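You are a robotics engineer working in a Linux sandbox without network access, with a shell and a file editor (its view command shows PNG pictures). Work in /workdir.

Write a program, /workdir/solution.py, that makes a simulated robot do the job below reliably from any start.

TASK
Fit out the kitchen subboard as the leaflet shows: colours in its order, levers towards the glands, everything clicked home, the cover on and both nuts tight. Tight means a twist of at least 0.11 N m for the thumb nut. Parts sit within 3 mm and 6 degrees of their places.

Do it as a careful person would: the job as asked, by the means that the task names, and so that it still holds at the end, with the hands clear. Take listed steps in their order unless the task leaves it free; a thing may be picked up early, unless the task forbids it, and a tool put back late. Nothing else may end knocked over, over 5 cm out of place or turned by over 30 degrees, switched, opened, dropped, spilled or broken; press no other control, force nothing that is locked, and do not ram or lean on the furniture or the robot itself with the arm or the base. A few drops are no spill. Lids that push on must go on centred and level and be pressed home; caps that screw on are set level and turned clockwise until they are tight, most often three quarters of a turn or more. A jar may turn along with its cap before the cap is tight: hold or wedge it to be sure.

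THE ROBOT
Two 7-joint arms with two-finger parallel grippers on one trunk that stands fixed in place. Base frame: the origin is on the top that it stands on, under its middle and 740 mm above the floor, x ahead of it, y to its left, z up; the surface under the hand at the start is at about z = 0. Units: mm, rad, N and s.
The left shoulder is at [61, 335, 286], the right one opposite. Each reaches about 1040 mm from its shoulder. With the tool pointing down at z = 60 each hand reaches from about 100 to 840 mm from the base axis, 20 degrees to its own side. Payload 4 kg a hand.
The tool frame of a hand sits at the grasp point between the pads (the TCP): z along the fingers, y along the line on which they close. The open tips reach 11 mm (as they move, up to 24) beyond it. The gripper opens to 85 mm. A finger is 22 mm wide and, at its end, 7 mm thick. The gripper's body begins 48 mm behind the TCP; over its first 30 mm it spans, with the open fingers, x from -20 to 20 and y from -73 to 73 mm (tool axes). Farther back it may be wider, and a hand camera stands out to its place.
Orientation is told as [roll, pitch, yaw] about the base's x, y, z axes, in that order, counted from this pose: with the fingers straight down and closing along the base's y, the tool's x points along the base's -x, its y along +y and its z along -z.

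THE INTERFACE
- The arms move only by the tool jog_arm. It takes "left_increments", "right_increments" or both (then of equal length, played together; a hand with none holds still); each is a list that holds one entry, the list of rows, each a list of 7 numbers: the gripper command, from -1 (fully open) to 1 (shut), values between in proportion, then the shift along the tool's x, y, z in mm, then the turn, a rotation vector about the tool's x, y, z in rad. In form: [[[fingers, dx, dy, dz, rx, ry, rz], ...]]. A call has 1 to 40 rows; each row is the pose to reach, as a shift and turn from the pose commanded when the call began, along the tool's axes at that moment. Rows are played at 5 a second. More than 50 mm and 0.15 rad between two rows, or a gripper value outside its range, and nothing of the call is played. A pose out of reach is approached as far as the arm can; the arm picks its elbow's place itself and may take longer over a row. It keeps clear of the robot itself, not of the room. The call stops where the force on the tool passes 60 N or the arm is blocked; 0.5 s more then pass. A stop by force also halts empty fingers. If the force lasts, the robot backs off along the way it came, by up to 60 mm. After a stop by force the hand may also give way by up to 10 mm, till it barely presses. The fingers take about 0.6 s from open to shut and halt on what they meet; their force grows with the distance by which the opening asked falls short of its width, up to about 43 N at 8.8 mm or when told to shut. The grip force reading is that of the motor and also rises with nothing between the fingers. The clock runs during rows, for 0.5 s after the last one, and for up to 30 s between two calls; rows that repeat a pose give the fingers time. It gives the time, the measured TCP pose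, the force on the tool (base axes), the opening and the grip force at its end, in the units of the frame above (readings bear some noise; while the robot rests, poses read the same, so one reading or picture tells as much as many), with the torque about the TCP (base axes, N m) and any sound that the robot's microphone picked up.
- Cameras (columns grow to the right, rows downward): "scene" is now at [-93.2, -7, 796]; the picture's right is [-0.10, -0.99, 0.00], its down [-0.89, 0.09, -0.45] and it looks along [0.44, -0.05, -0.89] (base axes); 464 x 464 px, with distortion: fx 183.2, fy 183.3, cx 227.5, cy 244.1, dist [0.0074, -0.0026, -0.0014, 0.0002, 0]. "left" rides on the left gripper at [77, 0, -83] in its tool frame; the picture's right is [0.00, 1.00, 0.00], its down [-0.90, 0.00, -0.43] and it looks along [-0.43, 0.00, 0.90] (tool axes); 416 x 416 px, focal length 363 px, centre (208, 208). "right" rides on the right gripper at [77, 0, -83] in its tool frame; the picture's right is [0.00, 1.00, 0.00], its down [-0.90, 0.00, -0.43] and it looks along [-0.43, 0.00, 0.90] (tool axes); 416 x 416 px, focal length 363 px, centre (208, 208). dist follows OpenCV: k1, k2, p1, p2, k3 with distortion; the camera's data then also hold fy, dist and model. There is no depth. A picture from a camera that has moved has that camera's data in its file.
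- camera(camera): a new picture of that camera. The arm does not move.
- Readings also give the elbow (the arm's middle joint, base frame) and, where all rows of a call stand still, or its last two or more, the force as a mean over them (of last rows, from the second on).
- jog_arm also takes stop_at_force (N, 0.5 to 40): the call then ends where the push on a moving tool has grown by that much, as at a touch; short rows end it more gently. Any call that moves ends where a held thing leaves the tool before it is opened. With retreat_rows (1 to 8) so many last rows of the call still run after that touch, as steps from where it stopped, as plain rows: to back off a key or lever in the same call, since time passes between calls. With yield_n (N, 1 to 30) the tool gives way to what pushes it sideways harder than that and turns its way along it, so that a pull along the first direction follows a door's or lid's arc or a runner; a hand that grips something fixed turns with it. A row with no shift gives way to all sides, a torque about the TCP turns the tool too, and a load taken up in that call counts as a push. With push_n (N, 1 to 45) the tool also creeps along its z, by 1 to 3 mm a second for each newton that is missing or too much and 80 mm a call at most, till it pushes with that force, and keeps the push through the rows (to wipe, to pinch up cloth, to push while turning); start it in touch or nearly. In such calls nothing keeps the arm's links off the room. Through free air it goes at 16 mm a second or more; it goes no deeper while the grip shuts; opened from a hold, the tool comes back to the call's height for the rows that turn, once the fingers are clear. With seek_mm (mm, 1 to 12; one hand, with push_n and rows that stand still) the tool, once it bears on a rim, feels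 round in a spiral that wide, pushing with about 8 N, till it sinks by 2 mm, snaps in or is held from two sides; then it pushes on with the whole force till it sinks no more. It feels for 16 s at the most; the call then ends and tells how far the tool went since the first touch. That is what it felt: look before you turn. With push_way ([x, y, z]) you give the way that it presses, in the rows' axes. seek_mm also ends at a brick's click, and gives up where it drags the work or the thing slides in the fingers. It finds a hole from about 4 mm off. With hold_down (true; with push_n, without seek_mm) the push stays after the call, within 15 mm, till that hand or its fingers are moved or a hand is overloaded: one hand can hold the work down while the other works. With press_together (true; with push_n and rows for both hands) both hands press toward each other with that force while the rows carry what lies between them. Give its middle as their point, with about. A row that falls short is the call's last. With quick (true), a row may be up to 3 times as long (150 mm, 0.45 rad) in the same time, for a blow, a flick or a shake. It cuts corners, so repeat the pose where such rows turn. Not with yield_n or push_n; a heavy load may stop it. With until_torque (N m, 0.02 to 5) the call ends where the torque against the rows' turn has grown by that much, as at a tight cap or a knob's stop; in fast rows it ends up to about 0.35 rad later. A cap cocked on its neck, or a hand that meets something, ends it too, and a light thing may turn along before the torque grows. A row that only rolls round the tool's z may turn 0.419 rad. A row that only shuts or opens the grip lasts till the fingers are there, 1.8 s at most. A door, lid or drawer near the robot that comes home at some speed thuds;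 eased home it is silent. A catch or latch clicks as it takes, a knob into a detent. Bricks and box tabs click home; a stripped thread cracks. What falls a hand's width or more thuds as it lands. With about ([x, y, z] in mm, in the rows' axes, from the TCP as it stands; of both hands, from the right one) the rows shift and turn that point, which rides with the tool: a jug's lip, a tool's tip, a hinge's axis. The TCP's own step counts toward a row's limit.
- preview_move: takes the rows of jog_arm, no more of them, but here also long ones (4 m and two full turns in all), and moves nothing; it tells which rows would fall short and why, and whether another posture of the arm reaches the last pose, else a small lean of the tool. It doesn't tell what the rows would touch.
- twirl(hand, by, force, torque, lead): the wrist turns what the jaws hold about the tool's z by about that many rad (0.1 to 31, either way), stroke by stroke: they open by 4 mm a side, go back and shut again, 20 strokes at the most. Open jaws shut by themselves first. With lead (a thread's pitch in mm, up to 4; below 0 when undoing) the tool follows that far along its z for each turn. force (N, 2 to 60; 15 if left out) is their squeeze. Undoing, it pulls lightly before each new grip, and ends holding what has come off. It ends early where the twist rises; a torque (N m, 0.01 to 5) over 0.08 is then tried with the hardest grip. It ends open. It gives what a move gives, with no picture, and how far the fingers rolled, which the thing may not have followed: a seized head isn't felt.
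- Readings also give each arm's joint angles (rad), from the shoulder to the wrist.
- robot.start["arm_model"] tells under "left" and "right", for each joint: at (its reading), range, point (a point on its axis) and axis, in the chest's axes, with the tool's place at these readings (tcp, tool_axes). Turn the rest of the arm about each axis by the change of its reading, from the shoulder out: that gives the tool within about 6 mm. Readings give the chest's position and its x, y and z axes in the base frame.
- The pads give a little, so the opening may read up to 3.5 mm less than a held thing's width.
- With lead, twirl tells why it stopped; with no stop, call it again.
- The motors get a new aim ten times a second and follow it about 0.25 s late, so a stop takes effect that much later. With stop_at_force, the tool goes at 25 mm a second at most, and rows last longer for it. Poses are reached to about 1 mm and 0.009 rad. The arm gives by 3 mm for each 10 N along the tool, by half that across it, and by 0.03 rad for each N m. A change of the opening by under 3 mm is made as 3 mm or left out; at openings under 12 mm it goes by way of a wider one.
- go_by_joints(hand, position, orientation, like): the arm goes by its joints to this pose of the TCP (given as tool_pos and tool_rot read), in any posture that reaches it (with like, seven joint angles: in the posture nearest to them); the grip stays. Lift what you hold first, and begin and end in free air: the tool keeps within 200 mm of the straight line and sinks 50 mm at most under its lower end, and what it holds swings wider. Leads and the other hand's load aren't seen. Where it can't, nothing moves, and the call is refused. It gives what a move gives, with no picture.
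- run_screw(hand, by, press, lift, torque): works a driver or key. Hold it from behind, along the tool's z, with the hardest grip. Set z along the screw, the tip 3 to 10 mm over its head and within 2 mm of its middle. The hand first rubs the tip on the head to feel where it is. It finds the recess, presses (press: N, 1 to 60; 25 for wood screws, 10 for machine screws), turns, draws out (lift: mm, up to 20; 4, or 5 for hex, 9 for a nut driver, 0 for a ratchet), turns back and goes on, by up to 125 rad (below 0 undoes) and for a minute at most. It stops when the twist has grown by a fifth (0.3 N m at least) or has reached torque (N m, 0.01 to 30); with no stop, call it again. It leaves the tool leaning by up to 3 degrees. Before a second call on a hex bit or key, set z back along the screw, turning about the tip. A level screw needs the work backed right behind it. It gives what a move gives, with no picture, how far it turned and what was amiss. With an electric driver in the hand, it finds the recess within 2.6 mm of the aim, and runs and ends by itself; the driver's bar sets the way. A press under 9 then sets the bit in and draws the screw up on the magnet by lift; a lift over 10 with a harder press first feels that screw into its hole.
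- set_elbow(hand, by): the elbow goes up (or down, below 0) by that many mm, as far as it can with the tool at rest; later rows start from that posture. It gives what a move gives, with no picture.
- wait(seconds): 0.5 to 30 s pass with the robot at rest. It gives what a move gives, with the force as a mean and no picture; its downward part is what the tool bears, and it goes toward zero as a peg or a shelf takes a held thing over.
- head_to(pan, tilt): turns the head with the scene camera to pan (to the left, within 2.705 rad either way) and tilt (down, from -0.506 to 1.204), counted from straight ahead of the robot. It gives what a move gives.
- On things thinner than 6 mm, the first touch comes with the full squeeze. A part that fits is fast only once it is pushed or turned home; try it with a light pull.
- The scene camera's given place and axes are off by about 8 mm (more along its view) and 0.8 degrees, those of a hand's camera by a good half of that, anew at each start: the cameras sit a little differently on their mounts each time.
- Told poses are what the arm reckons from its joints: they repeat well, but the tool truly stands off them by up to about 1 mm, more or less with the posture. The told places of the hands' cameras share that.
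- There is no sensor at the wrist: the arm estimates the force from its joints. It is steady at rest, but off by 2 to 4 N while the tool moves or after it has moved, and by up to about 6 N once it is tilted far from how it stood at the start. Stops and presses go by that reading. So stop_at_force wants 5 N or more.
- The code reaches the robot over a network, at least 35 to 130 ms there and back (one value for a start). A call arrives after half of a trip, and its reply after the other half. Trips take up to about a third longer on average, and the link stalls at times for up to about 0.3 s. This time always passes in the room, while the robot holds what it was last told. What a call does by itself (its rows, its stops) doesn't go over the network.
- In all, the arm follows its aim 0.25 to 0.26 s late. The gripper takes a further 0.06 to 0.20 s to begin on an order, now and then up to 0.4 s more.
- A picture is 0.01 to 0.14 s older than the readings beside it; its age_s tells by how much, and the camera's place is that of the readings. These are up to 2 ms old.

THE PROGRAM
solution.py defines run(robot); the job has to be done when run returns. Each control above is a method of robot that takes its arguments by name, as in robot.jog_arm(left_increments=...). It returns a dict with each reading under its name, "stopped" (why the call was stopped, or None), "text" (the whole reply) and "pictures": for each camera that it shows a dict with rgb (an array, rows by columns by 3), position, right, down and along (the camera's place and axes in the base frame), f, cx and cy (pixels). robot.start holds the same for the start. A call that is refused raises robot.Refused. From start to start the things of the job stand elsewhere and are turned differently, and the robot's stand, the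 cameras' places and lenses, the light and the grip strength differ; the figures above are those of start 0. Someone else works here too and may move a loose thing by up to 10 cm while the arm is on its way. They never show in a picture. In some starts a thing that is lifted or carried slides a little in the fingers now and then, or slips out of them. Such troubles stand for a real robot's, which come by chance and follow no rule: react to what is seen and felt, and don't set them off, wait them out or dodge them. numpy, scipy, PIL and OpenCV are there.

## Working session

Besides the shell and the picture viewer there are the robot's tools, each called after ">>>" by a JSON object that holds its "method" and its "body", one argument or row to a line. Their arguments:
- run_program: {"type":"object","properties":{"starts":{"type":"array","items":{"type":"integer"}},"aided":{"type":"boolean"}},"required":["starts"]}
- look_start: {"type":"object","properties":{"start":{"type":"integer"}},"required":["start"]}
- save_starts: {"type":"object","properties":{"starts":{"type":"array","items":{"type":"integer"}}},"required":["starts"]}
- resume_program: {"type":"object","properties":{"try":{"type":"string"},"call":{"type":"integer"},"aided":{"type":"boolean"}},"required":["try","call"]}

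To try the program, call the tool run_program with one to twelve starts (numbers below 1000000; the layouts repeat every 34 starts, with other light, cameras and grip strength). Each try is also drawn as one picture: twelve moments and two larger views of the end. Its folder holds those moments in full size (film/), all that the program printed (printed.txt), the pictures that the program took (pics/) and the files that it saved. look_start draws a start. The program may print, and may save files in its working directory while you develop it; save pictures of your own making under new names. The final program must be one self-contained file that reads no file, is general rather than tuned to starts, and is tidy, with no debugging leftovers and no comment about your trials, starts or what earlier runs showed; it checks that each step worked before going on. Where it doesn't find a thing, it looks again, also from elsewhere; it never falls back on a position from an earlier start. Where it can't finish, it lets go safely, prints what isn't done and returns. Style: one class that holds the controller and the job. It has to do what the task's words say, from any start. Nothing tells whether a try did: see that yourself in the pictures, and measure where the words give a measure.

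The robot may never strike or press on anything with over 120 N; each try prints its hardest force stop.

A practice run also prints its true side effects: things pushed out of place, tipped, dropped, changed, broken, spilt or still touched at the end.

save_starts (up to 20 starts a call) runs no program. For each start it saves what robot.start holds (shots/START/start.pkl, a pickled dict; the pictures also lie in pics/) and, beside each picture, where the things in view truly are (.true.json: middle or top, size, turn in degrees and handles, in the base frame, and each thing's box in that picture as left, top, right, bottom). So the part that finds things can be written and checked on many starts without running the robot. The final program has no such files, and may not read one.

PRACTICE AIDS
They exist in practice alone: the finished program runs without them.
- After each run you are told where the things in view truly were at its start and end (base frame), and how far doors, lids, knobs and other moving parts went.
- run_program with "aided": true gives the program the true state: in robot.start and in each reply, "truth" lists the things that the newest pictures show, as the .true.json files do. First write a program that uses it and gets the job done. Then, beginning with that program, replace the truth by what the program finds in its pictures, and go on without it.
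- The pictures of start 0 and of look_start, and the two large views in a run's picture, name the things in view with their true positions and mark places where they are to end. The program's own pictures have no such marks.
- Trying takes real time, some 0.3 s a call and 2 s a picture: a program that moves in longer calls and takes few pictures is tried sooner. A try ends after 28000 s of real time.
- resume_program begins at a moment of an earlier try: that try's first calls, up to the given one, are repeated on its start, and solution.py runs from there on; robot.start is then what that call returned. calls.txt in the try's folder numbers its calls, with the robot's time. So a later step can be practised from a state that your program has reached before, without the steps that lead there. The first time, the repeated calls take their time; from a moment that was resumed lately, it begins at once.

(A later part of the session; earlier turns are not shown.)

```bash
cd /workdir; sed -n 700,960p dev/src/50_job.py; cat dev/src/10_shapes.py
```

```text
        return None if model is COVER else self.dumping(model, thing.pose, thing, self.arms, rough_grasps(thing))

    def plan(self, step):
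        """The next move for a step: to the seat if there is one, else one that prepares for that."""
        things = [thing for thing in self.loose if thing.stray]
        if not things:
            things = self.candidates(step)[:sum(name_of(other) == name_of(step) for other in self.steps)]
            if moves := [move for thing in things if (move := self.seating(step, thing, self.arms))]:
                return min(moves, key=lambda move: move.cost)
        for thing in things:
            if move := self.freeing(thing, step if thing.shape is step.shape else None):
                return move
        self.forget(things[0])
        raise RuntimeError(f"no way to take hold of the {name_of(things[0])} was found")

    # ---- handling

    def approach(self, move):
        """Brings a hand over a thing and looks at it once more. Returns the thing and the access to it."""
        arm, known = move.arm, move.thing
        hover = outlook = move.take.empty[-1]
        if known.stray:
            self.travel(arm, hover)
            return known, move.take
        ray = middle_of(known) - (hover @ arm.mount)[:3, 3]
        if ray[2] > -0.7 * np.linalg.norm(ray) or ray @ (hover @ arm.mount)[:3, 2] < 0.92 * np.linalg.norm(ray):
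            _, outlook = next(self.close_views(middle_of(known), self.others(known), [arm], 1), (arm, hover))
        self.set_opening(arm, WIDEST_OPENING)
        self.travel(arm, outlook)
        self.take_stock([self.picture(arm)], known)
        matches = [(apart(thing.pose @ turn, known.pose), thing, thing.pose @ turn)
                   for thing in self.candidates(known) for turn in known.shape.symmetries]
        matches = [(angle, thing, frame) for (shift, angle), thing, frame in matches if shift < 20 and angle < 0.3]
        require(matches, f"the {name_of(known)} wasn't where it had been")
        _, thing, frame = min(matches, key=lambda match: match[0])
        take = access(arm.hand, self.scene(self.others(thing), 0.7), thing.shape, frame, move.grasp, move.width)
        require(take, f"the {name_of(thing)} couldn't be taken as planned")
        if outlook is not hover:
            self.travel(arm, take.empty[-1])
        return thing, take

    def pick(self, move):
        """Takes hold of a thing and lifts it."""
        arm, (thing, take) = move.arm, self.approach(move)
        self.set_opening(arm, take.opening)
        arm.exit = take.empty
        try:
            self.creep(arm, take.empty[::-1])
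            error = inverse(take.tool) @ self.tool(arm.hand)
            self.set_opening(arm, 0)
            require(self.width(arm) > 5 if move.rough else -4.5 < self.width(arm) - move.width < 2.5,
                    f"the fingers missed the {name_of(thing)}")
        except RuntimeError:
            self.set_opening(arm, take.opening)
            self.forget(thing)
            self.empty_places.append(middle_of(thing))
            arm.setbacks.append(take.tool)
            raise
        grasp = move.grasp @ pose(error[:3, 3] * (1, 0, 1), turn_of(error) * Y)
        arm.held = Record(shape=thing.shape, tint=thing.tint, width=move.width, pose=inverse(grasp), looks=None,
                          rough=move.rough or thing.stray)
        self.loose, arm.exit = self.others(thing), take.loaded
        if not arm.held.rough:
            self.measure(arm)
        self.withdraw(arm)

    def release(self, arm, put):
        """Lets go of a thing and takes the hand away, at first straight back from where it really is."""
        arm.held, arm.exit = None, put.empty
        self.set_opening(arm, put.opening)
        arm.exit = [arm.aim @ inverse(put.tool) @ put.empty[1], put.empty[-1]]
        self.withdraw(arm)

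    def lower(self, arm, frame, beyond):
        """Lowers a load towards a pose till it touches. Returns how far over that pose it then is."""
        self.follow(arm, [pose(-beyond * Z) @ frame @ inverse(arm.held.pose)], stop_at_force=7)
        return self.height_over(arm, frame)

    def height_over(self, arm, frame):
        return (self.tool(arm.hand) @ arm.held.pose - frame)[2, 3]

    def put_down(self, move):
        """Sets what a hand holds down on the table. What it holds only roughly has to be looked for there."""
        arm, held, put, frame = move.arm, move.arm.held, move.put, move.put.frame
        self.spots_tried.append(frame[:3, 3])
        self.travel(arm, put.loaded[-1])
        if not held.rough:
            self.measure(arm)
            scene, grasp = self.scene(self.loose, 1), inverse(held.pose)
            ways = (access(arm.hand, scene, held.shape, pose(lift * Z) @ frame, grasp, held.width)
                    for lift in (0, 1.5, 3))
            require(put := next(filter(None, ways), None), f"the {name_of(held)} has slid in the fingers")
        arm.exit = put.loaded
        self.creep(arm, put.loaded[::-1])
        if self.lower(arm, frame, 25 if held.rough else 10) > 4 and not held.rough:
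            arm.setbacks.append(put.tool)
            raise RuntimeError("something is in the way on the table")
        if held.rough:
            self.last_seen.append(frame[:3, 3])
        else:
            self.loose.append(as_lying(held, pose(-RELEASE_HEIGHT * Z) @ frame))
        self.release(arm, put)

    def line_up(self, arm, step, frame):
        """Measures a load and the enclosure from where the hand is. Returns the access to the seat."""
        view, held = self.measure(arm), arm.held
        enclosure = self.enclosure_in(view, [Record(shape=held.shape, pose=view.tool @ held.pose)])
        put = access(arm.hand, self.scene(self.loose, 1), held.shape, frame, inverse(held.pose), held.width, step)
        require(put, f"the {name_of(held)} has slid in the fingers")
        return put, enclosure @ inverse(self.enclosure.pose) @ frame

    def enter(self, move, offset):
        """Lines a load up just over its seat, some way off it, and takes it home. Returns the access if it went."""
        arm, step = move.arm, move.step
        put, seat = self.line_up(arm, step, move.put.frame)
        shift = self.enclosure.pose[:3, :3] @ (min(step.aside, 0.4) + offset[0], offset[1], step.entry)
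        arm.exit = [pose(step.entry * Z) @ put.tool] + put.loaded[1:]
        self.settle(arm, pose(shift) @ seat)
        if self.lower(arm, pose(shift * (1, 1, 0)) @ seat, 2) > step.early + 1.5:
            self.press(arm, 14)
        if self.height_over(arm, seat) < step.early + 1.5 or self.new_clicks() > 0:
            if step.shape is NUT:
                return put
            self.press(arm, step.force)
            if self.new_clicks() > 0 if step.force == CLICK_FORCE else self.height_over(arm, seat) < 3:
                return put
        self.follow(arm, [pose((step.entry - self.height_over(arm, seat)) * Z) @ arm.aim])
        return None

    def insert(self, move):
        """Takes what a hand holds to its seat and home."""
        arm, step, held = move.arm, move.step, move.arm.held
        self.travel(arm, move.put.loaded[-1])
        put, seat = self.line_up(arm, step, move.put.frame)
        arm.exit = put.loaded[1:]
        entry = pose(step.aside * self.enclosure.pose[:3, 0] + step.entry * Z) @ seat @ inverse(held.pose)
        self.creep(arm, [pose((arm.aim - entry)[2, 3] * Z) @ entry, entry])
        tries = (self.enter(move, offset) for offset in ((0, 0), (0, 0), (1.2, 0), (-1.2, 0), (0, 1), (0, -1)))
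        put = next(filter(None, tries), None)
        held.rough = not put
        require(put, f"the {name_of(step)} didn't go in")
        done = step.shape is not NUT or self.tighten(arm)
        self.release(arm, put)
        part = Record(shape=step.shape, tint=step.tint, pose=move.put.frame, step=step)
        self.set_opening(arm, WIDEST_OPENING)
        if not (done and self.verified(part, [self.picture(arm)])):
            self.last_seen.append(middle_of(part))
            raise RuntimeError(f"the {name_of(step)} isn't in its place")
        self.seated.append(part)
        self.steps.pop(0)

    def verified(self, part, views):
        """Whether some views, or else closer ones from other sides, show a part in its seat."""
        world = joined(bodies_of([self.enclosure] + [other for other in self.seated if other is not part]))
        for view in itertools.chain(views, self.look_round(middle_of(part), self.loose, 4)):
            prepare(view, self.enclosure.pose)
            if sits_right([view], part, world):
                return True
        return False

    def tighten(self, arm):
        """Turns a nut that sits on its stud down. Returns whether a further try found it tight."""
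        arm.held = None
        for _ in range(9):
            reply = self.call("twirl", hand=arm.hand, by=31, force=15, torque=NUT_TORQUE, lead=1.0)
            arm.aim, arm.opening = self.tool(arm.hand), self.width(arm)
            if reply["stopped"] and reply["fingers rolled"] < 1:
                return True
        return False

    def let_go(self, arm):
        """Lowers a load till it touches whatever is under it, and lets go."""
        start, opening = arm.aim, arm.held.width + 8
        self.last_seen.append(start[:3, 3])
        arm.held = None
        self.follow(arm, [pose(-start[2, 3] * Z) @ start], stop_at_force=7)
        self.set_opening(arm, opening)
        self.follow(arm, [start])

    def recover(self):
        """Gets the hands back up and empty after an attempt has failed."""
        for arm in self.arms:
            for _ in range(4):
                try:
                    self.withdraw(arm)
                    if held := arm.held:
                        grasp = only(inverse(held.pose), held.width)
                        step = self.steps[0] if self.steps[0].shape is held.shape else None
                        move = (self.staging(held.shape, None, [arm], grasp, step)
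                                or self.dumping(held.shape, arm.aim @ held.pose, None, [arm], grasp))
                        require(move, "no room to set a part down was found")
                        held.rough |= move.rough
                        self.put_down(move)
                except TROUBLES as trouble:
                    self.note(trouble)
            if arm.held:
                self.let_go(arm)

    # ---- the job

    def recheck(self, parts):
        """Looks at seated parts again, and takes up anew the steps of those that have come out."""
        views = list(self.look_round(np.mean([middle_of(part) for part in parts], 0), self.loose, 1))
        for part in parts[::-1]:
            if not self.verified(part, views):
                self.seated = [other for other in self.seated if other is not part]
                self.steps.insert(0, part.step)
                self.last_seen.append(middle_of(part))

    def attempt(self, step):
        """Makes one move for a step."""
        move = self.plan(step)
        self.pick(move)
        self.catches -= self.new_clicks()
        if move.step:
            self.insert(move)
        else:
            self.put_down(move)

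    def fit(self, step):
        """Works at a step till it is done."""
        searches, self.spots_tried = 0, []
        for _ in range(20):
            try:
                if self.last_seen or any(other is step for other in self.missing()):
                    self.search()
                searches += not self.candidates(step)
                require(self.candidates(step), f"no {name_of(step)} was found")
                self.attempt(step)
            except TROUBLES as trouble:
                self.note(trouble)
                self.recover()
            if not self.steps or self.steps[0] is not step:
                return
            require(searches < 2, f"no {name_of(step)} was found")
        raise RuntimeError(f"the {name_of(step)} couldn't be fitted")

    def note(self, trouble):
        print(f"Trying again: {trouble}.")

    def run(self):
        try:
            self.survey()
            while self.steps:
                if self.new_clicks() < 0 and self.steps[0].shape is not NUT:
                    self.recheck(self.seated[-3:])
                if self.steps[0].shape is COVER:
                    self.recheck([part for part in self.seated if part.shape is GLAND])
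                self.fit(self.steps[0])
        except TROUBLES as trouble:
            print(f"Stopped: {trouble}. Not done: {', '.join(map(name_of, self.steps))}.")
        for arm in self.arms if self.enclosure else ():
            with suppress(*TROUBLES):
                self.park(arm)


def run(robot):
    Fitter(robot).run()
# ---------------------------------------------------------------------------------------- shapes

TABLE, WHITE, GREY, DARK, BRASS, RED, GREEN, BLUE, YELLOW, ORANGE, TINT, OTHER, STEEL = range(13)
COLOUR_NAMES = {None: "", DARK: "black ", RED: "red ", GREEN: "green ", BLUE: "blue ",
                YELLOW: "yellow ", ORANGE: "orange "}
SIDES = (-1, 1)
TABLE_X, TABLE_Y = (-700, 700), (-400, 480)
NOTCHES, HOLDERS, STUDS = (-63, -21, 21, 63), {BLUE: -42, GREEN: 42}, ((-116, -64), (116, 64))
CLICK_FORCE = 45


def shape(name, solids, spacing, grips=(), ups=(Z,), tints=(None,), folds=1):
    """A thing's model, with its origin under its middle.

    grips: the face pairs that may be pinched, as (axis, limits in x, y and z).
    ups: its axes that may point up when it lies on the table.
    tints: the colours that its TINT solids come in. folds: its symmetry about z.
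    """
    corners = np.vstack([solid.corners for solid in solids])
    low, high = corners.min(0), corners.max(0)
    return Record(name=name, body=body_of(solids), edges=along_edges(solids, spacing),
                  outline=outline_points(solids, 3 * spacing), low=low, high=high,
                  middle=(low + high) / 2, radius=np.linalg.norm(high - low) / 2, tints=tints,
                  grips=[(axis, np.array(limits, float)) for axis, *limits in grips], folds=folds,
                  ups=ups, spacing=spacing, photographed=False,
                  symmetries=[turned(Z, math.tau * k / folds) for k in range(folds)])


def rail_feet(half, outer, paint):
    outline = ((17.8, 5), (17.8, 1.5), (19.3, 0), (outer - 1.5, 0), (outer, 1.5), (outer, 5))
    return [prism([(side * y, z) for y, z in outline], (-half, half), paint, 0) for side in SIDES]


def module_shape(name, half, lever, label, tints):
    width = (-half, half)
    solids = [block(half, 42.5, (5, 49), WHITE), block(half, 22.3, (48, 68), WHITE),
              block(lever, (-17, -7.5), (68, 76), TINT), block(half - 1.2, label, (67, 68.1), TINT),
              block(half - 1.2, (-18, 1), (67, 68.1), DARK)] + rail_feet(half, 42.5, WHITE)
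    grips = [(1, width, (-22.3, 22.3), (49, 68)), (0, width, (-22.3, 22.3), (20, 68)),
             (0, width, (-42.5, 42.5), (5, 49))]
    grips += [(2, width, ends, (0, 49)) for ends in ((-42.5, -23), (23, 42.5))]
    return shape(name, solids, 2, grips, (Z, X, -X, Y, -Y), tints)


def enclosure_shape():
    solids = [block(140, 90, (0, 4), GREY), block(140, (87, 90), (0, 30), GREY),
              block(140, (-90, -87), (0, 10), GREY), block(131.5, 12.5, (0, 5), OTHER),
              block((-118, -108.5), 22, (8.5, 40), GREY), block(108, (-57, -45), (0, 4.2), WHITE)]
    cuts = [-140] + [x + side * 11.3 for x in NOTCHES for side in SIDES] + [140]
    solids += [block(span, (-90, -87), (0, 30), GREY) for span in zip(cuts[::2], cuts[1::2])]
    for side in SIDES:
        solids += [block((side * 137, side * 140), 90, (0, 30), GREY),
                   block(131.5, (side * 12.5, side * 17.5), (10.5, 11.5), OTHER)]
        solids += [block((side * 140, side * 157), (y - 12, y + 12), (0, 4), GREY) for y in (-60, 60)]
    for colour, x in HOLDERS.items():
        solids += [block((x - 31.6, x + 31.6), (51.4, 72.6), (0, 18), GREY),
                   block((x - 20, x + 20), (58, 66), (17, 18.1), colour)]
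        for side in SIDES:
            solids.append(block((x + side * 28.5, x + side * 31.6), (51.4, 72.6), (0, 22), GREY))
            solids += [block((x + side * 12, x + side * 31.6), y, (0, 22), GREY)
                       for y in ((51.4, 54.5), (69.5, 72.6))]
    for x, y in STUDS:
        solids += [column(x, y, 8.1, (0, 57), GREY), column(x, y, 2.8, (57, 71.5), OTHER)]
    return shape("enclosure", solids, 4)


def cover_shape():
    solids = []
    for side in SIDES:
        solids += [block(140, (side * 23.3, side * 90), (29.5, 32.5), WHITE),
                   block((side * 109, side * 140), 90, (29.5, 32.5), WHITE),
                   block(140, (side * 87, side * 90), (0, 32.5), WHITE),
                   block((side * 137, side * 140), 90, (0, 32.5), WHITE),
                   block(29, (side * 47.2, side * 57.2), (32.5, 46), WHITE),
                   column(side * 116, side * 64, 3.9, (31, 32.6), OTHER)]
    ribs = [(1, (-29, 29), ends, (32.5, 46)) for ends in ((-57.2, -47.2), (47.2, 57.2))]
    return shape("cover", solids, 5, ribs, folds=2)


def gland_shape():
    solids = [chamfered(block(10.7, 2.9, (2.5, 20), DARK), (1.9, 0.1))]
    solids += [chamfered(block(14, (side * 1.85, side * 5.5), (2.5, 20), DARK), (0.5, 0.9)) for side in SIDES]
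    grips = [(axis, (-14, 14), (-5.5, 5.5), (0, 20)) for axis in (1, 0, 2)]
    return shape("gland", solids, 1.5, grips, (Z, Y, X), folds=2)


ENCLOSURE, COVER, GLAND = enclosure_shape(), cover_shape(), gland_shape()
BREAKER = module_shape("breaker", 8.75, 5.8, (10.5, 21), (GREEN, BLUE, ORANGE, YELLOW))
MODULE = module_shape("module", 17.75, 15, (13.8, 20.8), (RED, DARK))
BAR = shape("bar", [chamfered(block(28, 7, (1.5, 13), TINT), (0.9, 0.8)), block(26, 4, (13, 21), BRASS)]
            + [column(x, 0, 3.9, (20, 21.1), STEEL) for x in range(-20, 21, 10)], 2,
            [(axis, (-28, 28), (-7, 7), (0, 13)) for axis in (1, 0)]
            + [(2, (-26, 26), (-4, 4), (0, 21))], (Z, Y, -Z), (BLUE, GREEN), folds=2)
BRACKET = shape("end bracket",
                [block(5, 26, (5, 34), GREY), column(0, 0, 3.7, (33, 34.1), STEEL)] + rail_feet(5, 26, GREY), 2,
                [(axis, (-5, 5), (-26, 26), (0, 34)) for axis in (1, 0)] + [(2, (-5, 5), (-17.8, 17.8), (5, 34))]
                + [(2, (-5, 5), ends, (0, 34)) for ends in ((-26, -17.8), (17.8, 26))], (Z, X, Y, -Z), folds=2)
NUT = shape("thumb nut", [column(0, 0, 12.9, (5, 16), DARK), column(0, 0, 7, (0, 5), DARK),
                          column(0, 0, 3.2, (15, 16.1), OTHER)], 1.5,
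            [(1, (-6, 6), (-12.5, 12.5), (5, 16)), (2, (-7, 7), (-7, 7), (0, 16))], (Z, -Z, X), folds=12)
LEAFLET = shape("leaflet", [prism([(0, 0), (4, 0), (153, 263), (149, 265)], (-210, 210), WHITE, 0),
                            block(210, (0, 193), (0, 3), WHITE)]
                + [prism([(6, 3), (180, 3), (130, 220)], (x - 1, x + 1), WHITE, 0) for x in (-145, 145)], 10)
KINDS = (COVER, MODULE, BREAKER, BAR, BRACKET, NUT, GLAND)
WALLS = body_of([block((-800, -750), 1500, (-100, 1500), OTHER), block(1500, (480, 530), (-100, 1500), OTHER)])
TABLE_TOP = body_of([block(1500, 1500, (-200, 0), TABLE)])


def leaflet_steps():
    """The parts in the leaflet's order, each with its seat in the enclosure's frame.

    entry: how far over its seat a part is still clear. aside: how far to the right it comes down.
    early: how far over its seat it may first bear when it is in line. force: what takes it home.
    """
    def step(model, tint, place, entry, early, force, aside=0.0):
        return Record(shape=model, tint=tint, seat=pose(place), entry=entry, early=early, force=force, aside=aside)

    steps = [step(BAR, tint, (x, 62, 18), 7, 1.5, CLICK_FORCE) for tint, x in HOLDERS.items()]
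    steps += [step(GLAND, None, (x, -88.5, 10), 23, 2, 25) for x in NOTCHES]
    row = [(MODULE, RED, 36), (MODULE, DARK, 36)]
    row += [(BREAKER, tint, 18) for tint in (GREEN, GREEN, BLUE, BLUE, BLUE, ORANGE, YELLOW, YELLOW)]
    left = -108
    for model, tint, width in row + [(BRACKET, None, 10.5)]:
        steps.append(step(model, tint, (left + width / 2, 0, 6.5), 8, 2, CLICK_FORCE, aside=3))
        left += width
    steps.append(step(COVER, None, (0, 0, 30), 19, 2, 20))
    return steps + [step(NUT, None, (x, y, 62.5), 12, 5.5, 5) for x, y in STUDS]
```

```bash
cd /workdir; cat dev/tail.py; cat dev/t_touch.py; cat dev/at.sh; cat dev/sum.sh
```

```text
import pickle, time, traceback, os
STATICS = [ENCLOSURE, LEAFLET, *KINDS, *TEMPLATES]
class Pk(pickle.Pickler):
    def persistent_id(self, o):
        if isinstance(o, Record):
            for k, s in enumerate(STATICS):
                if o is s: return k
class Un(pickle.Unpickler):
    def persistent_load(self, k): return STATICS[k]
def r1(v, n=1): return np.round(np.array(v, float), n).tolist()
def told(t):
    m = middle_of(t); return f"{name_of(t)}@{r1(m)} yaw{math.degrees(math.atan2(t.pose[1,0],t.pose[0,0])):.0f} up{r1(t.pose[2,:3],0)} s{getattr(t,'score',0):.2f}"
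class Dbg(Fitter):
    n = 0; shots = 0; trouble = 0
    def say(self, *a):
        with open('log.txt', 'a') as f: print(*a, file=f)
    def call(self, control, **a):
        try: r = super().call(control, **a)
        except RuntimeError as e:
            self.say('   REFUSED', control, str(e.__cause__)[:300]); raise
        self.n += 1
        h = a.get('hand') or ('left' if 'left_increments' in a else 'right' if 'right_increments' in a else None)
        if h:
            o = {k: (r1(v) if isinstance(v, list) else v) for k, v in a.items() if 'incr' not in k and k not in ('hand', 'like', 'orientation', 'position', 'push_way')}
            if 'like' in a: o['dq'] = round(float(abs(np.array(a['like']) - r[h + '_joint angles']).max()), 2)
            rows = a.get(h + '_increments', [[]])[0]
            self.say(f"   {self.n} t{r['clock']:.0f} {h[0]} {control[:3]}", f"{len(rows)}r {r1(rows[-1][1:4])}" if rows else '', o or '', '->', r1(r[h + '_tool_pos']), 'F', r1(r[h + '_wrist_force'], 0), 'w', r[h + '_gripper_width'],
                     *[f"{k}={r[k]}" for k in ('stopped', 'heard', 'fingers rolled') if r.get(k)])
            if control == 'twirl': self.say('     ', r['text'][-200:].replace('\n', ' | '))
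            if 'seek_mm' in a: self.say('     ', r['text'][:300].replace('\n', ' | '))
        return r
    def picture(self, arm):
        v = super().picture(arm)
        d = {k: x for k, x in self.reading.items() if k not in ('text', 'arm_model')}
        d['mount'] = arm.mount; d['held'] = arm.held; d['loose'] = self.loose; d['seated'] = self.seated; d['enc'] = self.enclosure; d['leaf'] = self.leaflet
        with open(f'v{self.n:04d}.pkl', 'wb') as f: Pk(f).dump(d)
        self.say(f'   {self.n} picture', arm.hand); self.shots += 1
        return v
    def checkpoint(self):
        with open(f'state{self.n:04d}.pkl', 'wb') as f: Pk(f).dump({k: v for k, v in vars(self).items() if k not in ('robot', 't0')})
    def survey(self):
        if self.cells is None:
            super().survey()
            self.say('SURVEY', self.reading['clock'], 'pictures', self.shots, 'cpu', round(time.process_time()), 'enc', r1(self.enclosure.pose[:3, 3]), 'missing', [name_of(s) for s in self.missing()])
            for t in self.loose: self.say('  ', told(t))
    def attempt(self, step):
        self.checkpoint()
        self.say(f'ATTEMPT call {self.n} step {20 - len(self.steps)} {name_of(step)} t{self.reading["clock"]:.0f} cpu {time.process_time():.0f}')
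        if UNTIL and 20 - len(self.steps) > UNTIL: raise KeyboardInterrupt
        super().attempt(step)
    def pick(self, m):
        tl = lambda t: round(math.degrees(math.acos(min(1, -t[2, 2]))))
        self.say(' PICK', m.arm.hand, told(m.thing), f'w{m.width} tilt {tl(m.take.tool)}>{tl(m.put.tool)} cost {m.cost:.0f} open {m.take.opening}', 'SEAT' if m.step else 'ROUGH' if m.rough else f'to {r1(m.put.frame[:3,3],0)}')
        super().pick(m)
    def search(self):
        m = self.missing()
        if m: self.checkpoint(); self.say(f'SEARCH call {self.n}', [name_of(s) for s in m], r1(self.last_seen, 0))
        before = list(self.loose); n = self.shots; super().search()
        if m: self.say('FOUND', self.shots - n, 'views', [told(t) + ' STRAY' * t.stray for t in self.loose if not any(o.shape is t.shape and math.dist(middle_of(o), middle_of(t)) < 15 for o in before)], 'missing', [name_of(s) for s in self.missing()])
    def hunt(self, place):
        self.say('  hunt', r1(place, 0), f'cpu {time.process_time():.0f}'); g = super().hunt(place)
        self.say('  hunted', [told(t) for t in self.loose if t.stray], 'weak', [told(t) for t in g], f'cpu {time.process_time():.0f}'); return g
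    def inspect(self, thing):
        self.say('  inspect', told(thing)); super().inspect(thing)
    def verified(self, part, views):
        n = self.shots; ok = super().verified(part, views)
        if self.shots > n or not ok: self.say('VERIFY', self.n, name_of(part), ok, self.shots - n)
        return ok
    def take_stock(self, views, doubted=None):
        before = list(self.loose); super().take_stock(views, doubted)
        if self.cells is not None and len(views) == 1:
            for t in self.loose:
                near = [o for o in before if o.shape is t.shape and math.dist(middle_of(o), middle_of(t)) < 15]
                if not near: self.say('    new', told(t))
                elif near[0] is doubted: self.say('    again', told(t), 'shift', r1(middle_of(t) - middle_of(near[0])))
            for o in before:
                if not any(o.shape is t.shape and math.dist(middle_of(o), middle_of(t)) < 15 for t in self.loose): self.say('    lost', told(o))
    def measure(self, arm):
        before = arm.held.pose; v = super().measure(arm); h = arm.held
        d = h.pose @ inverse(before)
        fr = v.tool @ h.pose; m = moved(fr, h.shape.middle)
        for t in self.reading.get('truth') or []:
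            if math.dist(t['centre'], m) < 12: self.say('    truth-est (tool)', r1((np.array(t['centre']) - m) @ v.tool[:3, :3]), 'tilt', t['tilt'], 'est', round(math.degrees(math.acos(min(1, abs(fr[2, 2])))), 1))
        self.say('    measure shift', r1(moved(h.pose, h.shape.middle) - moved(before, h.shape.middle), 2), 'turn', r1(np.degrees(turn_of(d))), 'support', round(support(matched_edges(v, h.shape, v.tool @ h.pose, 2)), 2))
        return v
    def enclosure_in(self, view, things):
        e = super().enclosure_in(view, things); d = inverse(self.enclosure.pose) @ e
        self.say('    enclosure', r1(d[:3, 3], 2), r1(np.degrees(turn_of(d)), 2)); return e
    def height_over(self, arm, frame):
        h = super().height_over(arm, frame); d = inverse(frame) @ self.tool(arm.hand) @ arm.held.pose
        self.say('    over', r1(d[:3, 3], 2), r1(np.degrees(turn_of(d)))); return h
    def settle(self, arm, frame):
        self.goal = frame; super().settle(arm, frame); self.goal = None
    def follow(self, arm, poses, **o):
        g = getattr(self, 'goal', None)
        if g is not None and arm.held: d = inverse(g) @ self.tool(arm.hand) @ arm.held.pose; self.say('    settle', r1(d[:3, 3]), r1(np.degrees(turn_of(d))))
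        return super().follow(arm, poses, **o)
    def note(self, trouble):
        self.say('TROUBLE', trouble); self.trouble += 1
        if not isinstance(trouble, RuntimeError): self.say('  ' + ''.join(traceback.format_tb(trouble.__traceback__))); print('BUG', repr(trouble))
        self.here = getattr(self, 'here', []) + [len(self.steps)]
        if self.here.count(len(self.steps)) > 6: raise KeyboardInterrupt
class Drops(Dbg):
    dropped = ()
    def insert(self, move):
        s = int(os.getcwd().split('start')[-1]); k = 20 - len(self.steps); rng = np.random.default_rng([s, k])
        if k in self.dropped or rng.random() > (0.55 if move.step.shape in (BAR, NUT, BRACKET) else 0.27): return super().insert(move)
        self.dropped += (k,); arm = move.arm; held = arm.held
        for _ in range(40):
            goal = move.put.loaded[-1].copy(); goal[:2, 3] = (goal[:2, 3] + moved(self.enclosure.pose, (rng.uniform(-200, 200), rng.uniform(-200, 100), 0))[:2]) / 2
            goal = goal @ turned(Z, rng.uniform(-.6, .6)) @ pose(turn=np.r_[rng.uniform(-.15, .15, 2), 0]); goal[2, 3] += rng.uniform(5, 40)
            if roomy(arm.hand, goal[None], self.around(arm))[0] and gaps(self.tall_things(), moved(goal, hand_model(85).sparse)).min() > 25: break
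        self.travel(arm, goal); arm.held = None
        self.set_opening(arm, min(85, held.width + 12)); self.follow(arm, [pose(20 * Z) @ arm.aim]); self.say('DROP', self.n, name_of(held)); arm.held = held
        self.set_opening(arm, 0); self.say('NOT DROPPED'); super().insert(move)
def run(robot):
    t = time.time()
    if RESUME:
        cls = Drops if 'drops' in PATCH else Dbg; f = cls.__new__(cls); f.robot = robot
        vars(f).update(Un(open(RESUME, 'rb')).load()); f.reading.update(robot.start)
        exec(PATCH.replace('drops', ''))
    else: f = (Drops if PATCH == 'drops' else Dbg)(robot)
    try: f.run()
    except KeyboardInterrupt: pass
    except Exception: f.say(traceback.format_exc()); print(traceback.format_exc()[-500:])
    f.checkpoint()
    print('left', len(f.steps), 'troubles', f.trouble, 'calls', f.n, 'pictures', f.shots, 'real', round(time.time() - t), 'cpu', round(time.process_time()))
import re,glob,sys,collections,numpy as np
R=collections.defaultdict(list)
for run in sys.argv[1:]:
  for f in sorted(glob.glob(f'/workdir/runs/{int(run):03d}_start*/log.txt')):
    L=open(f).read().split('\n'); seat=False
    for i,l in enumerate(L):
        if l.startswith('ATTEMPT'): name=l.split(' t')[0].split()[-1] if 'nut' not in l else 'nut'
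        if l.startswith(' PICK'): seat='SEAT' in l
        if seat and "force': 7" in l and L[i+1].strip().startswith('over'):
            o=eval(re.search(r'\[.*?\]',L[i+1])[0]); z0=float(re.search(r'-> \[.*?, .*?, (.*?)\]',l)[1]); ev='L' if 'snap' in l else ''; z=z0
            for m in L[i+1:i+14]:
                if 'picture' in m or 'settle' in m or 'twi' in m: break
                if p:=re.search(r"push_n': (\d+)",m): ev+=f"{p[1]}{'!' if 'snap' in m else ''} "; z=float(re.search(r'-> \[.*?, .*?, (.*?)\]',m)[1])
                elif ' 7r' in m: ev+='X'+'!'*('snap' in m)
            R[name].append((o[2],o[0],o[1],z0-z,ev.strip(),f.split('/')[-2][1:].replace('_start',':')+':'+l.split()[0]))
for k,v in R.items():
    h=np.array([x[0] for x in v]); print(k,len(v),np.percentile(h,[0,10,50,90,100]).round(1),dict(collections.Counter(x[4].split()[-1] if x[4] else '' for x in v)))
    for x in sorted(v)[::-1][:7]:
        if x[0]>np.median(h)+1.1: print('    h%.1f x%.1f y%.1f sank %.1f'%x[:4],*x[4:])
#!/bin/bash
# at.sh run start call [n attempts]
awk -v c=$3 -v n=${4:-1} '/^ATTEMPT/{ if (on) k++; if ($3==c && !on) {on=1}; if (on && k>=n) exit } on' /workdir/runs/$(printf %03d $1)_start$2/log.txt | sed -e 's/\.0\b//g' -e "s/{'stop_at_force': \([0-9]*\)}/saf\1/" -e "s/ {'dq': [0-9.]*}//" -e 's/stopped=stopped in row.*/STOP/' -e 's/, /,/g' -e 's/-0\([],]\)/0\1/g' -e 's/  */ /g' | cut -c1-${W:-150}
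#!/bin/bash
# sum.sh run [starts]
r=$(printf %03d $1); shift
for d in $(if [ $# -gt 0 ]; then for s in "$@"; do echo /workdir/runs/${r}_start$s; done; else ls -d /workdir/runs/${r}_start*; fi); do echo "== $d" | sed 's/.*runs.//'
awk '/^ATTEMPT/{c=$3; st=$5} /^ PICK/{p=$0} /^TROUBLE/{sub(/ PICK /,"",p); print c, "s" st, substr($0,9), "|", substr(p,1,120); p=""} /^Traceback/{t=1} t{print} /REFUSED/&&!/go_by/{print c, $0} /^FOUND|^VERIFY|NOT DROPPED/{print "  ", substr($0,1,220)} /^SURVEY/{ if ($0 !~ /missing \[\]/ || $4>30) print }' $d/log.txt | sed -e 's/\.0\b//g' -e 's/, /,/g' -e 's/-0\([],]\)/0\1/g' -e 's/missing \[\]//' -e 's/\(\[[-0-9]*\)\.[0-9]\(,[-0-9]*\)\.[0-9]/\1\2/g'; done
```

```bash
cd /workdir; export OMP_NUM_THREADS=1; python dev/t_touch.py 023 2>&1 | cut -c1-260 | tail -60
```

```text
bar 16 [0.4 0.9 1.2 2.6 3. ] {'18!': 6, '27!': 10}
    h3.0 x1.1 y0.6 sank 1.1 18 27! 23:113:105
    h3.0 x0.2 y-0.8 sank 1.2 18 27! 23:113:159
    h2.3 x0.2 y0.1 sank 1.2 18 27! 23:114:149
gland 33 [-1.5 -0.7 -0.3  1.  20. ] {'25': 32, '14': 1}
    h20.0 x0.1 y0.6 sank 16.3 14 23:114:268
    h17.2 x1.2 y0.5 sank 18.3 14 18 25 23:110:233
    h1.5 x-0.4 y-0.1 sank 0.2 18 25 23:113:250
    h1.0 x-1.1 y0.2 sank 0.1 18 25 23:113:204
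module 16 [0.1 0.5 1.3 2.5 2.9] {'45!': 4, '36!': 9, '27!': 3}
    h2.9 x-0.5 y0.1 sank 1.3 18 27 36! 23:113:419
    h2.8 x-0.4 y0.6 sank 1.4 18 27 36! 23:113:336
breaker 66 [0.1 0.8 1.4 2.6 3.4] {'27!': 33, '36!': 8, '18!': 21, 'X': 2, 'L18': 1, 'X!': 1}
    h3.4 x0.7 y-0.3 sank 1.7 18 27 36 45 X! 23:115:536
    h3.3 x1.3 y0.8 sank 2.5 18 27 36 45 X 23:115:524
    h3.2 x-0.2 y0.3 sank 1.6 18 27 36! 23:113:634
    h3.0 x-0.2 y-0.3 sank 1.5 18 27 36! 23:113:443
    h3.0 x-0.5 y-0.1 sank 1.4 18 27! 23:113:492
    h2.9 x0.5 y0.5 sank 1.3 18! 23:113:471
    h2.8 x0.2 y0.5 sank 1.0 18! 23:113:580
bracket 8 [0.4 0.8 1.2 3.2 3.8] {'18!': 4, 'L18': 3, '18': 1}
    h3.8 x3.2 y0.3 sank 4.7 14! 18 23:115:577
    h2.9 x-0.1 y-0.1 sank 1.2 18! 23:113:706
cover 10 [-1.  -0.8  0.1 11.1 12. ] {'20': 8, '14': 2}
    h12.0 x0.1 y-0.1 sank 4.7 14 23:115:603
    h10.9 x-0.1 y0.3 sank 3.7 14 23:115:610
nut 17 [4.  4.1 4.8 6.5 7. ] {'': 17}
    h7.0 x0.1 y0.1 sank 0.0  23:113:752
    h6.7 x-1.0 y0.3 sank 0.0  23:113:773
    h6.4 x0.7 y-0.1 sank 0.0  23:114:615
```

```bash
cd /workdir; grep -n "ATTEMPT" runs/023_start115/log.txt | tail -12; awk '/^   51[0-9] /{on=1} on{print} /^   59[0-9] /{exit}' runs/023_start115/log.txt | sed -e 's/\.0\b//g' -e "s/{'stop_at_force': \([0-9]*\)}/saf\1/" -e "s/ {'dq': [0-9.]*}//" -e 's/, /,/g' -e 's/  */ /g' | cut -c1-170 | head -130
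```

```text
578:ATTEMPT call 388 step 12 blue breaker t862 cpu 134
612:ATTEMPT call 410 step 13 orange breaker t897 cpu 137
632:ATTEMPT call 423 step 13 orange breaker t927 cpu 139
652:ATTEMPT call 437 step 13 orange breaker t968 cpu 145
678:ATTEMPT call 457 step 13 orange breaker t1016 cpu 147
713:ATTEMPT call 481 step 14 yellow breaker t1059 cpu 150
752:ATTEMPT call 508 step 15 yellow breaker t1111 cpu 154
808:ATTEMPT call 545 step 16 end bracket t1178 cpu 157
829:ATTEMPT call 560 step 16 end bracket t1216 cpu 164
870:ATTEMPT call 589 step 17 cover t1278 cpu 166
930:ATTEMPT call 624 step 18 thumb nut t1332 cpu 169
966:ATTEMPT call 645 step 19 thumb nut t1556 cpu 172
 510 t1119 l go_ -> [207.1,621.1,127] F [1,-1,0] w 84.7
 511 picture left
 again yellow breaker@[209.7,625.5,37.7] yaw-116 up[0,0,1] s0.58 shift [0.2,0.3,-0]
 512 t1121 l jog 2r [0,0,0] -> [207.4,620.8,126.8] F [1,-1,0] w 60.9
 513 t1124 l jog 5r [0.6,0.1,54] saf10 -> [207.6,620.9,73.8] F [2,-1,2] w 60.9
 514 t1126 l jog 2r [0,0,0] -> [207.7,621.4,73] F [0,1,2] w 45.1
 515 picture left
 measure shift [-0.87,0.01,0] turn [-0,0,-0] support 0.58
 516 t1128 l jog 7r [0.2,-0.4,-105.1] -> [208.4,621.6,178.7] F [1,0,-1] w 45.1
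 517 t1132 l go_ -> [360,424.1,178.2] F [0,0,-1] w 45.1
 518 t1136 l go_ -> [327.8,194.1,178.3] F [2,1,-1] w 45.1
 519 picture left
 measure shift [0,0,0] turn [-0,-0,-0] support 0.55
 enclosure [0.73,-0.44,-0.03] [0,0,-0.04]
 520 t1141 l jog 5r [-0.5,-1.3,89.2] saf10 -> [325.7,194,89.1] F [1,1,0] w 44.8
 521 picture left
 measure shift [0,0,-0] turn [0,0,0] support 0.33
 enclosure [0.46,-0.01,-0.01] [0,0,-0.02]
 settle [2.9,-1.5,-0] [0,-0.1,0.4]
 522 t1143 l jog 2r [2.8,1.6,-0] saf10 -> [327.6,196,89] F [1,-2,-0] w 44.8
 settle [1.3,0.4,-0.2] [0,-0.4,-0.3]
 523 t1144 l jog 2r [0.8,-0.4,-0.1] saf10 -> [327.7,195.9,89.1] F [2,-4,-1] w 44.8
 524 t1145 l jog 2r [0.2,-0.1,10] saf7 -> [328.1,195.6,84.5] F [1,0,1] w 44.8 stopped=stopped in row 2 (left hand): the force on the tool changed by as much as was asked;
 over [1.33,0.75,3.34] [-0.1,-0.1,-0.2]
 over [1.75,0.74,3.34] [-0.1,-0.1,-0.2]
 525 t1147 l jog 9r [0,0,0] {'push_n': 18} -> [328.7,195.7,84.4] F [-1,1,18] w 44.8
 526 t1150 l jog 9r [0,0,0] {'push_n': 27} -> [329.1,195.7,84.1] F [1,3,26] w 44.8
 527 t1152 l jog 9r [0,0,0] {'push_n': 36} -> [331.3,195.7,82.2] F [2,4,35] w 45.1
 528 t1154 l jog 9r [0,0,0] {'push_n': 45} -> [331.8,195.6,82] F [2,4,43] w 45.1
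 529 t1156 l jog 7r [-0,0,3] -> [332.1,195.4,82] F [2,5,50] w 45.1
 530 t1157 l jog 2r [0,-0.2,-13.6] -> [330.8,195.3,82.5] F [3,1,19] w 45.1
 531 t1158 l jog 2r [0,0,-5] -> [328.2,195.9,80.2] F [2,-2,1] w 45.1
 over [1.53,1.04,-0.96] [0.1,-0.2,-0]
 532 t1159 l jog 2r [0,0,-9] -> [327,195.9,88.9] F [2,-0,-0] w 45.1
 533 picture left
 measure shift [0.46,0.42,-0.78] turn [0.1,0.5,-0] support 0.27
 enclosure [0.45,-0.27,0] [0,-0,-0.02]
 settle [0.3,0.3,0.5] [-0.2,0.4,-0.1]
 534 t1161 l jog 2r [0.7,-0.5,0.5] saf10 -> [327.2,196.2,88.5] F [2,-2,0] w 45.1
 settle [0.5,1,0.1] [0.2,-0.1,-0]
 535 t1162 l jog 2r [0.4,-0.7,0.1] saf10 -> [327.1,196.2,88.5] F [2,-2,0] w 45.1
 536 t1163 l jog 2r [0.2,-0.2,10] saf7 -> [326.1,196,83.8] F [1,-1,2] w 45.1 stopped=stopped in row 2 (left hand): the force on the tool changed by as much as was asked; 
 over [0.66,-0.32,3.38] [0.1,-0,-0]
 over [1.08,-0.34,3.38] [0.1,-0,-0]
 537 t1165 l jog 9r [0,0,0] {'push_n': 18} -> [326.2,195.8,83.7] F [-4,0,18] w 45.1
 538 t1168 l jog 9r [0,0,0] {'push_n': 27} -> [325.8,195.7,83.3] F [-5,0,25] w 45.1
 539 t1170 l jog 9r [0,0,0] {'push_n': 36} -> [325.1,195.9,82.8] F [-8,2,35] w 44.8
 540 t1172 l jog 9r [0,0,0] {'push_n': 45} -> [324.5,195.8,82.1] F [-11,1,42] w 44.8
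 541 t1174 l jog 7r [0,-0,3] -> [326.9,195.7,77.3] F [3,0,4] w 44.8 stopped=stopped in row 3 (left hand): the force on the tool passed its limit at 97 N (the readings are
 542 t1175 l jog 2r [0,0,0] -> [326.7,195.7,76.4] F [1,-0,2] w 52.1
 543 t1176 l jog 4r [1.9,0.1,-50.2] -> [326.5,198,127.3] F [1,1,0] w 52.1
 544 t1178 l jog 2r [0,0,0] -> [326,197.6,126.8] F [1,0,1] w 85
 545 picture left
ATTEMPT call 545 step 16 end bracket t1178 cpu 157
 PICK left end bracket@[438,774.4,4.9] yaw-13 up[1,-0,-0] s0.60 w29 tilt 0>0 cost 35 open 45 to [523,-30,7]
 546 t1186 l go_ -> [503.9,420.1,134.2] F [2,1,1] w 85
 547 t1189 l go_ -> [438.9,776.8,128.7] F [1,1,1] w 85
 548 picture left
 again end bracket@[438,772.9,4.9] yaw-19 up[1,-0,-0] s0.60 shift [-0.1,-1.5,-0]
 549 t1190 l jog 2r [0,0,0] -> [439.6,775.9,128.8] F [2,2,2] w 45.1
 550 t1195 l jog 6r [-0.8,-0.8,102.6] saf10 -> [439.3,775.4,26.5] F [2,0,1] w 45.1
 551 t1197 l jog 2r [0,0,0] -> [439.2,775.3,26.4] F [0,0,0] w 28.7
 552 picture left
 measure shift [0.44,-0.12,0] turn [0,-0,-0] support 0.39
 553 t1199 l jog 7r [-0,0,-105] -> [439.1,774.4,131.8] F [1,0,0] w 28.7
 554 t1203 l go_ -> [389.5,355,169.9] F [2,2,1] w 28.7
 555 t1206 l go_ -> [506.4,-39.6,130.9] F [1,0,1] w 28.7
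 556 picture left
 measure shift [-0,0,0] turn [0,-0,0] support 0.23
 557 t1212 l jog 7r [-0.8,0.7,96.3] saf10 -> [504.7,-39.4,34.7] F [0,1,-0] w 28.7
 558 t1213 l jog 2r [0.2,-0.3,16] saf7 -> [505.7,-39.9,26.3] F [1,1,2] w 28.7 stopped=stopped in row 2 (left hand): the force on the tool changed by as much as was asked;
 over [-2.38,-0.11,0.41] [-0,0.2,-0.1]
 559 t1214 l jog 2r [0,0,0] -> [505.7,-39.9,26.2] F [1,0,1] w 44.8
 560 t1216 l jog 5r [-0.2,-0,-102.8] -> [505.9,-39.7,129.1] F [2,1,1] w 44.8
ATTEMPT call 560 step 16 end bracket t1216 cpu 164
 PICK left end bracket@[508.2,-38.4,5] yaw30 up[1,0,0] s1.00 w52 tilt 60>30 cost 50 open 68 SEAT
 561 t1218 l jog 2r [0,0,0] -> [505.8,-39.6,129] F [2,1,1] w 84.7
 562 t1222 l go_ -> [461.6,-19.7,156.7] F [1,-0,0] w 84.7
 563 t1227 l go_ -> [457.1,-67.9,124.9] F [2,-0,1] w 84.7
 564 picture left
 again end bracket@[507.4,-38.1,5] yaw39 up[1,-0,0] s1.00 shift [-0.8,0.3,-0]
 565 t1228 l jog 2r [0,0,0] -> [457.1,-67.8,124.9] F [2,-0,1] w 68.9
 566 t1234 l jog 7r [-70.1,-0.1,84.4] saf10 -> [489.5,-49,21.5] F [3,0,2] w 68.9
 567 t1236 l jog 2r [0,0,0] -> [489.4,-48.9,22.4] F [1,-1,2] w 52.1
 568 picture left
 measure shift [0.42,0.03,0] turn [0,0,-0] support 0.55
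 569 t1238 l jog 7r [91.1,0.2,-52.3] -> [489.3,-48.9,127.3] F [1,-0,1] w 52.1
 570 t1244 l go_ -> [425.2,78.7,139.1] F [1,-0,0] w 52.1
 571 t1248 l go_ -> [327.2,167.5,142.2] F [1,1,1] w 52.1
 572 picture left
 measure shift [-0,-0,-0] turn [-0,-0,-0] support 0.42
 enclosure [-0.28,0.25,0.03] [-0,-0.01,-0.1]
 573 t1254 l jog 5r [43.4,0.2,77.6] saf10 -> [327.4,168.2,54.3] F [1,-5,3] w 52.1
 574 picture left
 measure shift [-0,0,-0] turn [-0,0,0] support 0.44
 enclosure [-0.38,0.09,0] [0,-0,0.03]
 settle [3.4,-0.5,1] [-0.5,-0.2,-0.1]
 575 t1255 l jog 2r [-2.3,-0.3,2.5] saf10 -> [327.7,168.1,53.5] F [-0,-7,3] w 52.1
 settle [3.5,0.3,0.2] [0.3,-0.2,-0.1]
 576 t1256 l jog 2r [-2.8,0.1,1.9] saf10 -> [327.9,168.2,53.4] F [0,-12,3] w 52.1
 577 t1258 l jog 2r [2.2,0.3,10.4] saf7 -> [328.1,168.3,49.1] F [2,-2,1] w 52.1 stopped=stopped in row 2 (left hand): the force on the tool changed by as much as was aske
 over [3.23,0.3,3.79] [-0.2,-0.1,0]
 578 t1260 l jog 9r [0,0,0] {'push_n': 14} -> [326.8,167.7,44.4] F [-4,-1,14] w 52.1 heard=snap
 579 t1261 l jog 2r [-1.9,0,-3.2] -> [326.7,167.7,44.4] F [-4,-2,6] w 52.1
 over [4.21,-1.16,-0.89] [-0.2,-0,0.1]
 580 t1263 l jog 9r [0,0,0] {'push_n': 18} -> [326.7,167.6,44.4] F [-5,-1,16] w 52.1
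 581 t1264 l jog 2r [-2.2,0,-3.8] -> [326.7,167.7,44.4] F [-4,-2,6] w 52.1
 582 t1265 l jog 2r [-0.8,0,-1.4] -> [326.7,167.7,44.4] F [-4,-2,3] w 52.1
 583 t1267 l jog 2r [0,0,0] -> [326.7,167.7,44.4] F [1,2,1] w 59.5
 584 t1268 l jog 5r [-25.8,-0.6,-81.5] -> [328.8,149.6,127.3] F [2,0,1] w 59.5
 585 t1270 l jog 2r [0,0,0] -> [328.8,149.6,127.2] F [2,0,1] w 85
 586 picture left
 587 t1274 l go_ -> [278.5,268.7,127.6] F [2,0,1] w 85
 588 t1278 l go_ -> [245.4,321.7,135.7] F [1,1,1] w 85
 589 picture left
ATTEMPT call 589 step 17 cover t1278 cpu 166
 PICK left cover@[258.7,-117.1,22.9] yaw76 up[0,0,1] s0.64 w10 tilt 0>0 cost 5 open 26 SEAT
 590 t1282 l go_ -> [379.4,168.6,134.6] F [3,1,1] w 85
```

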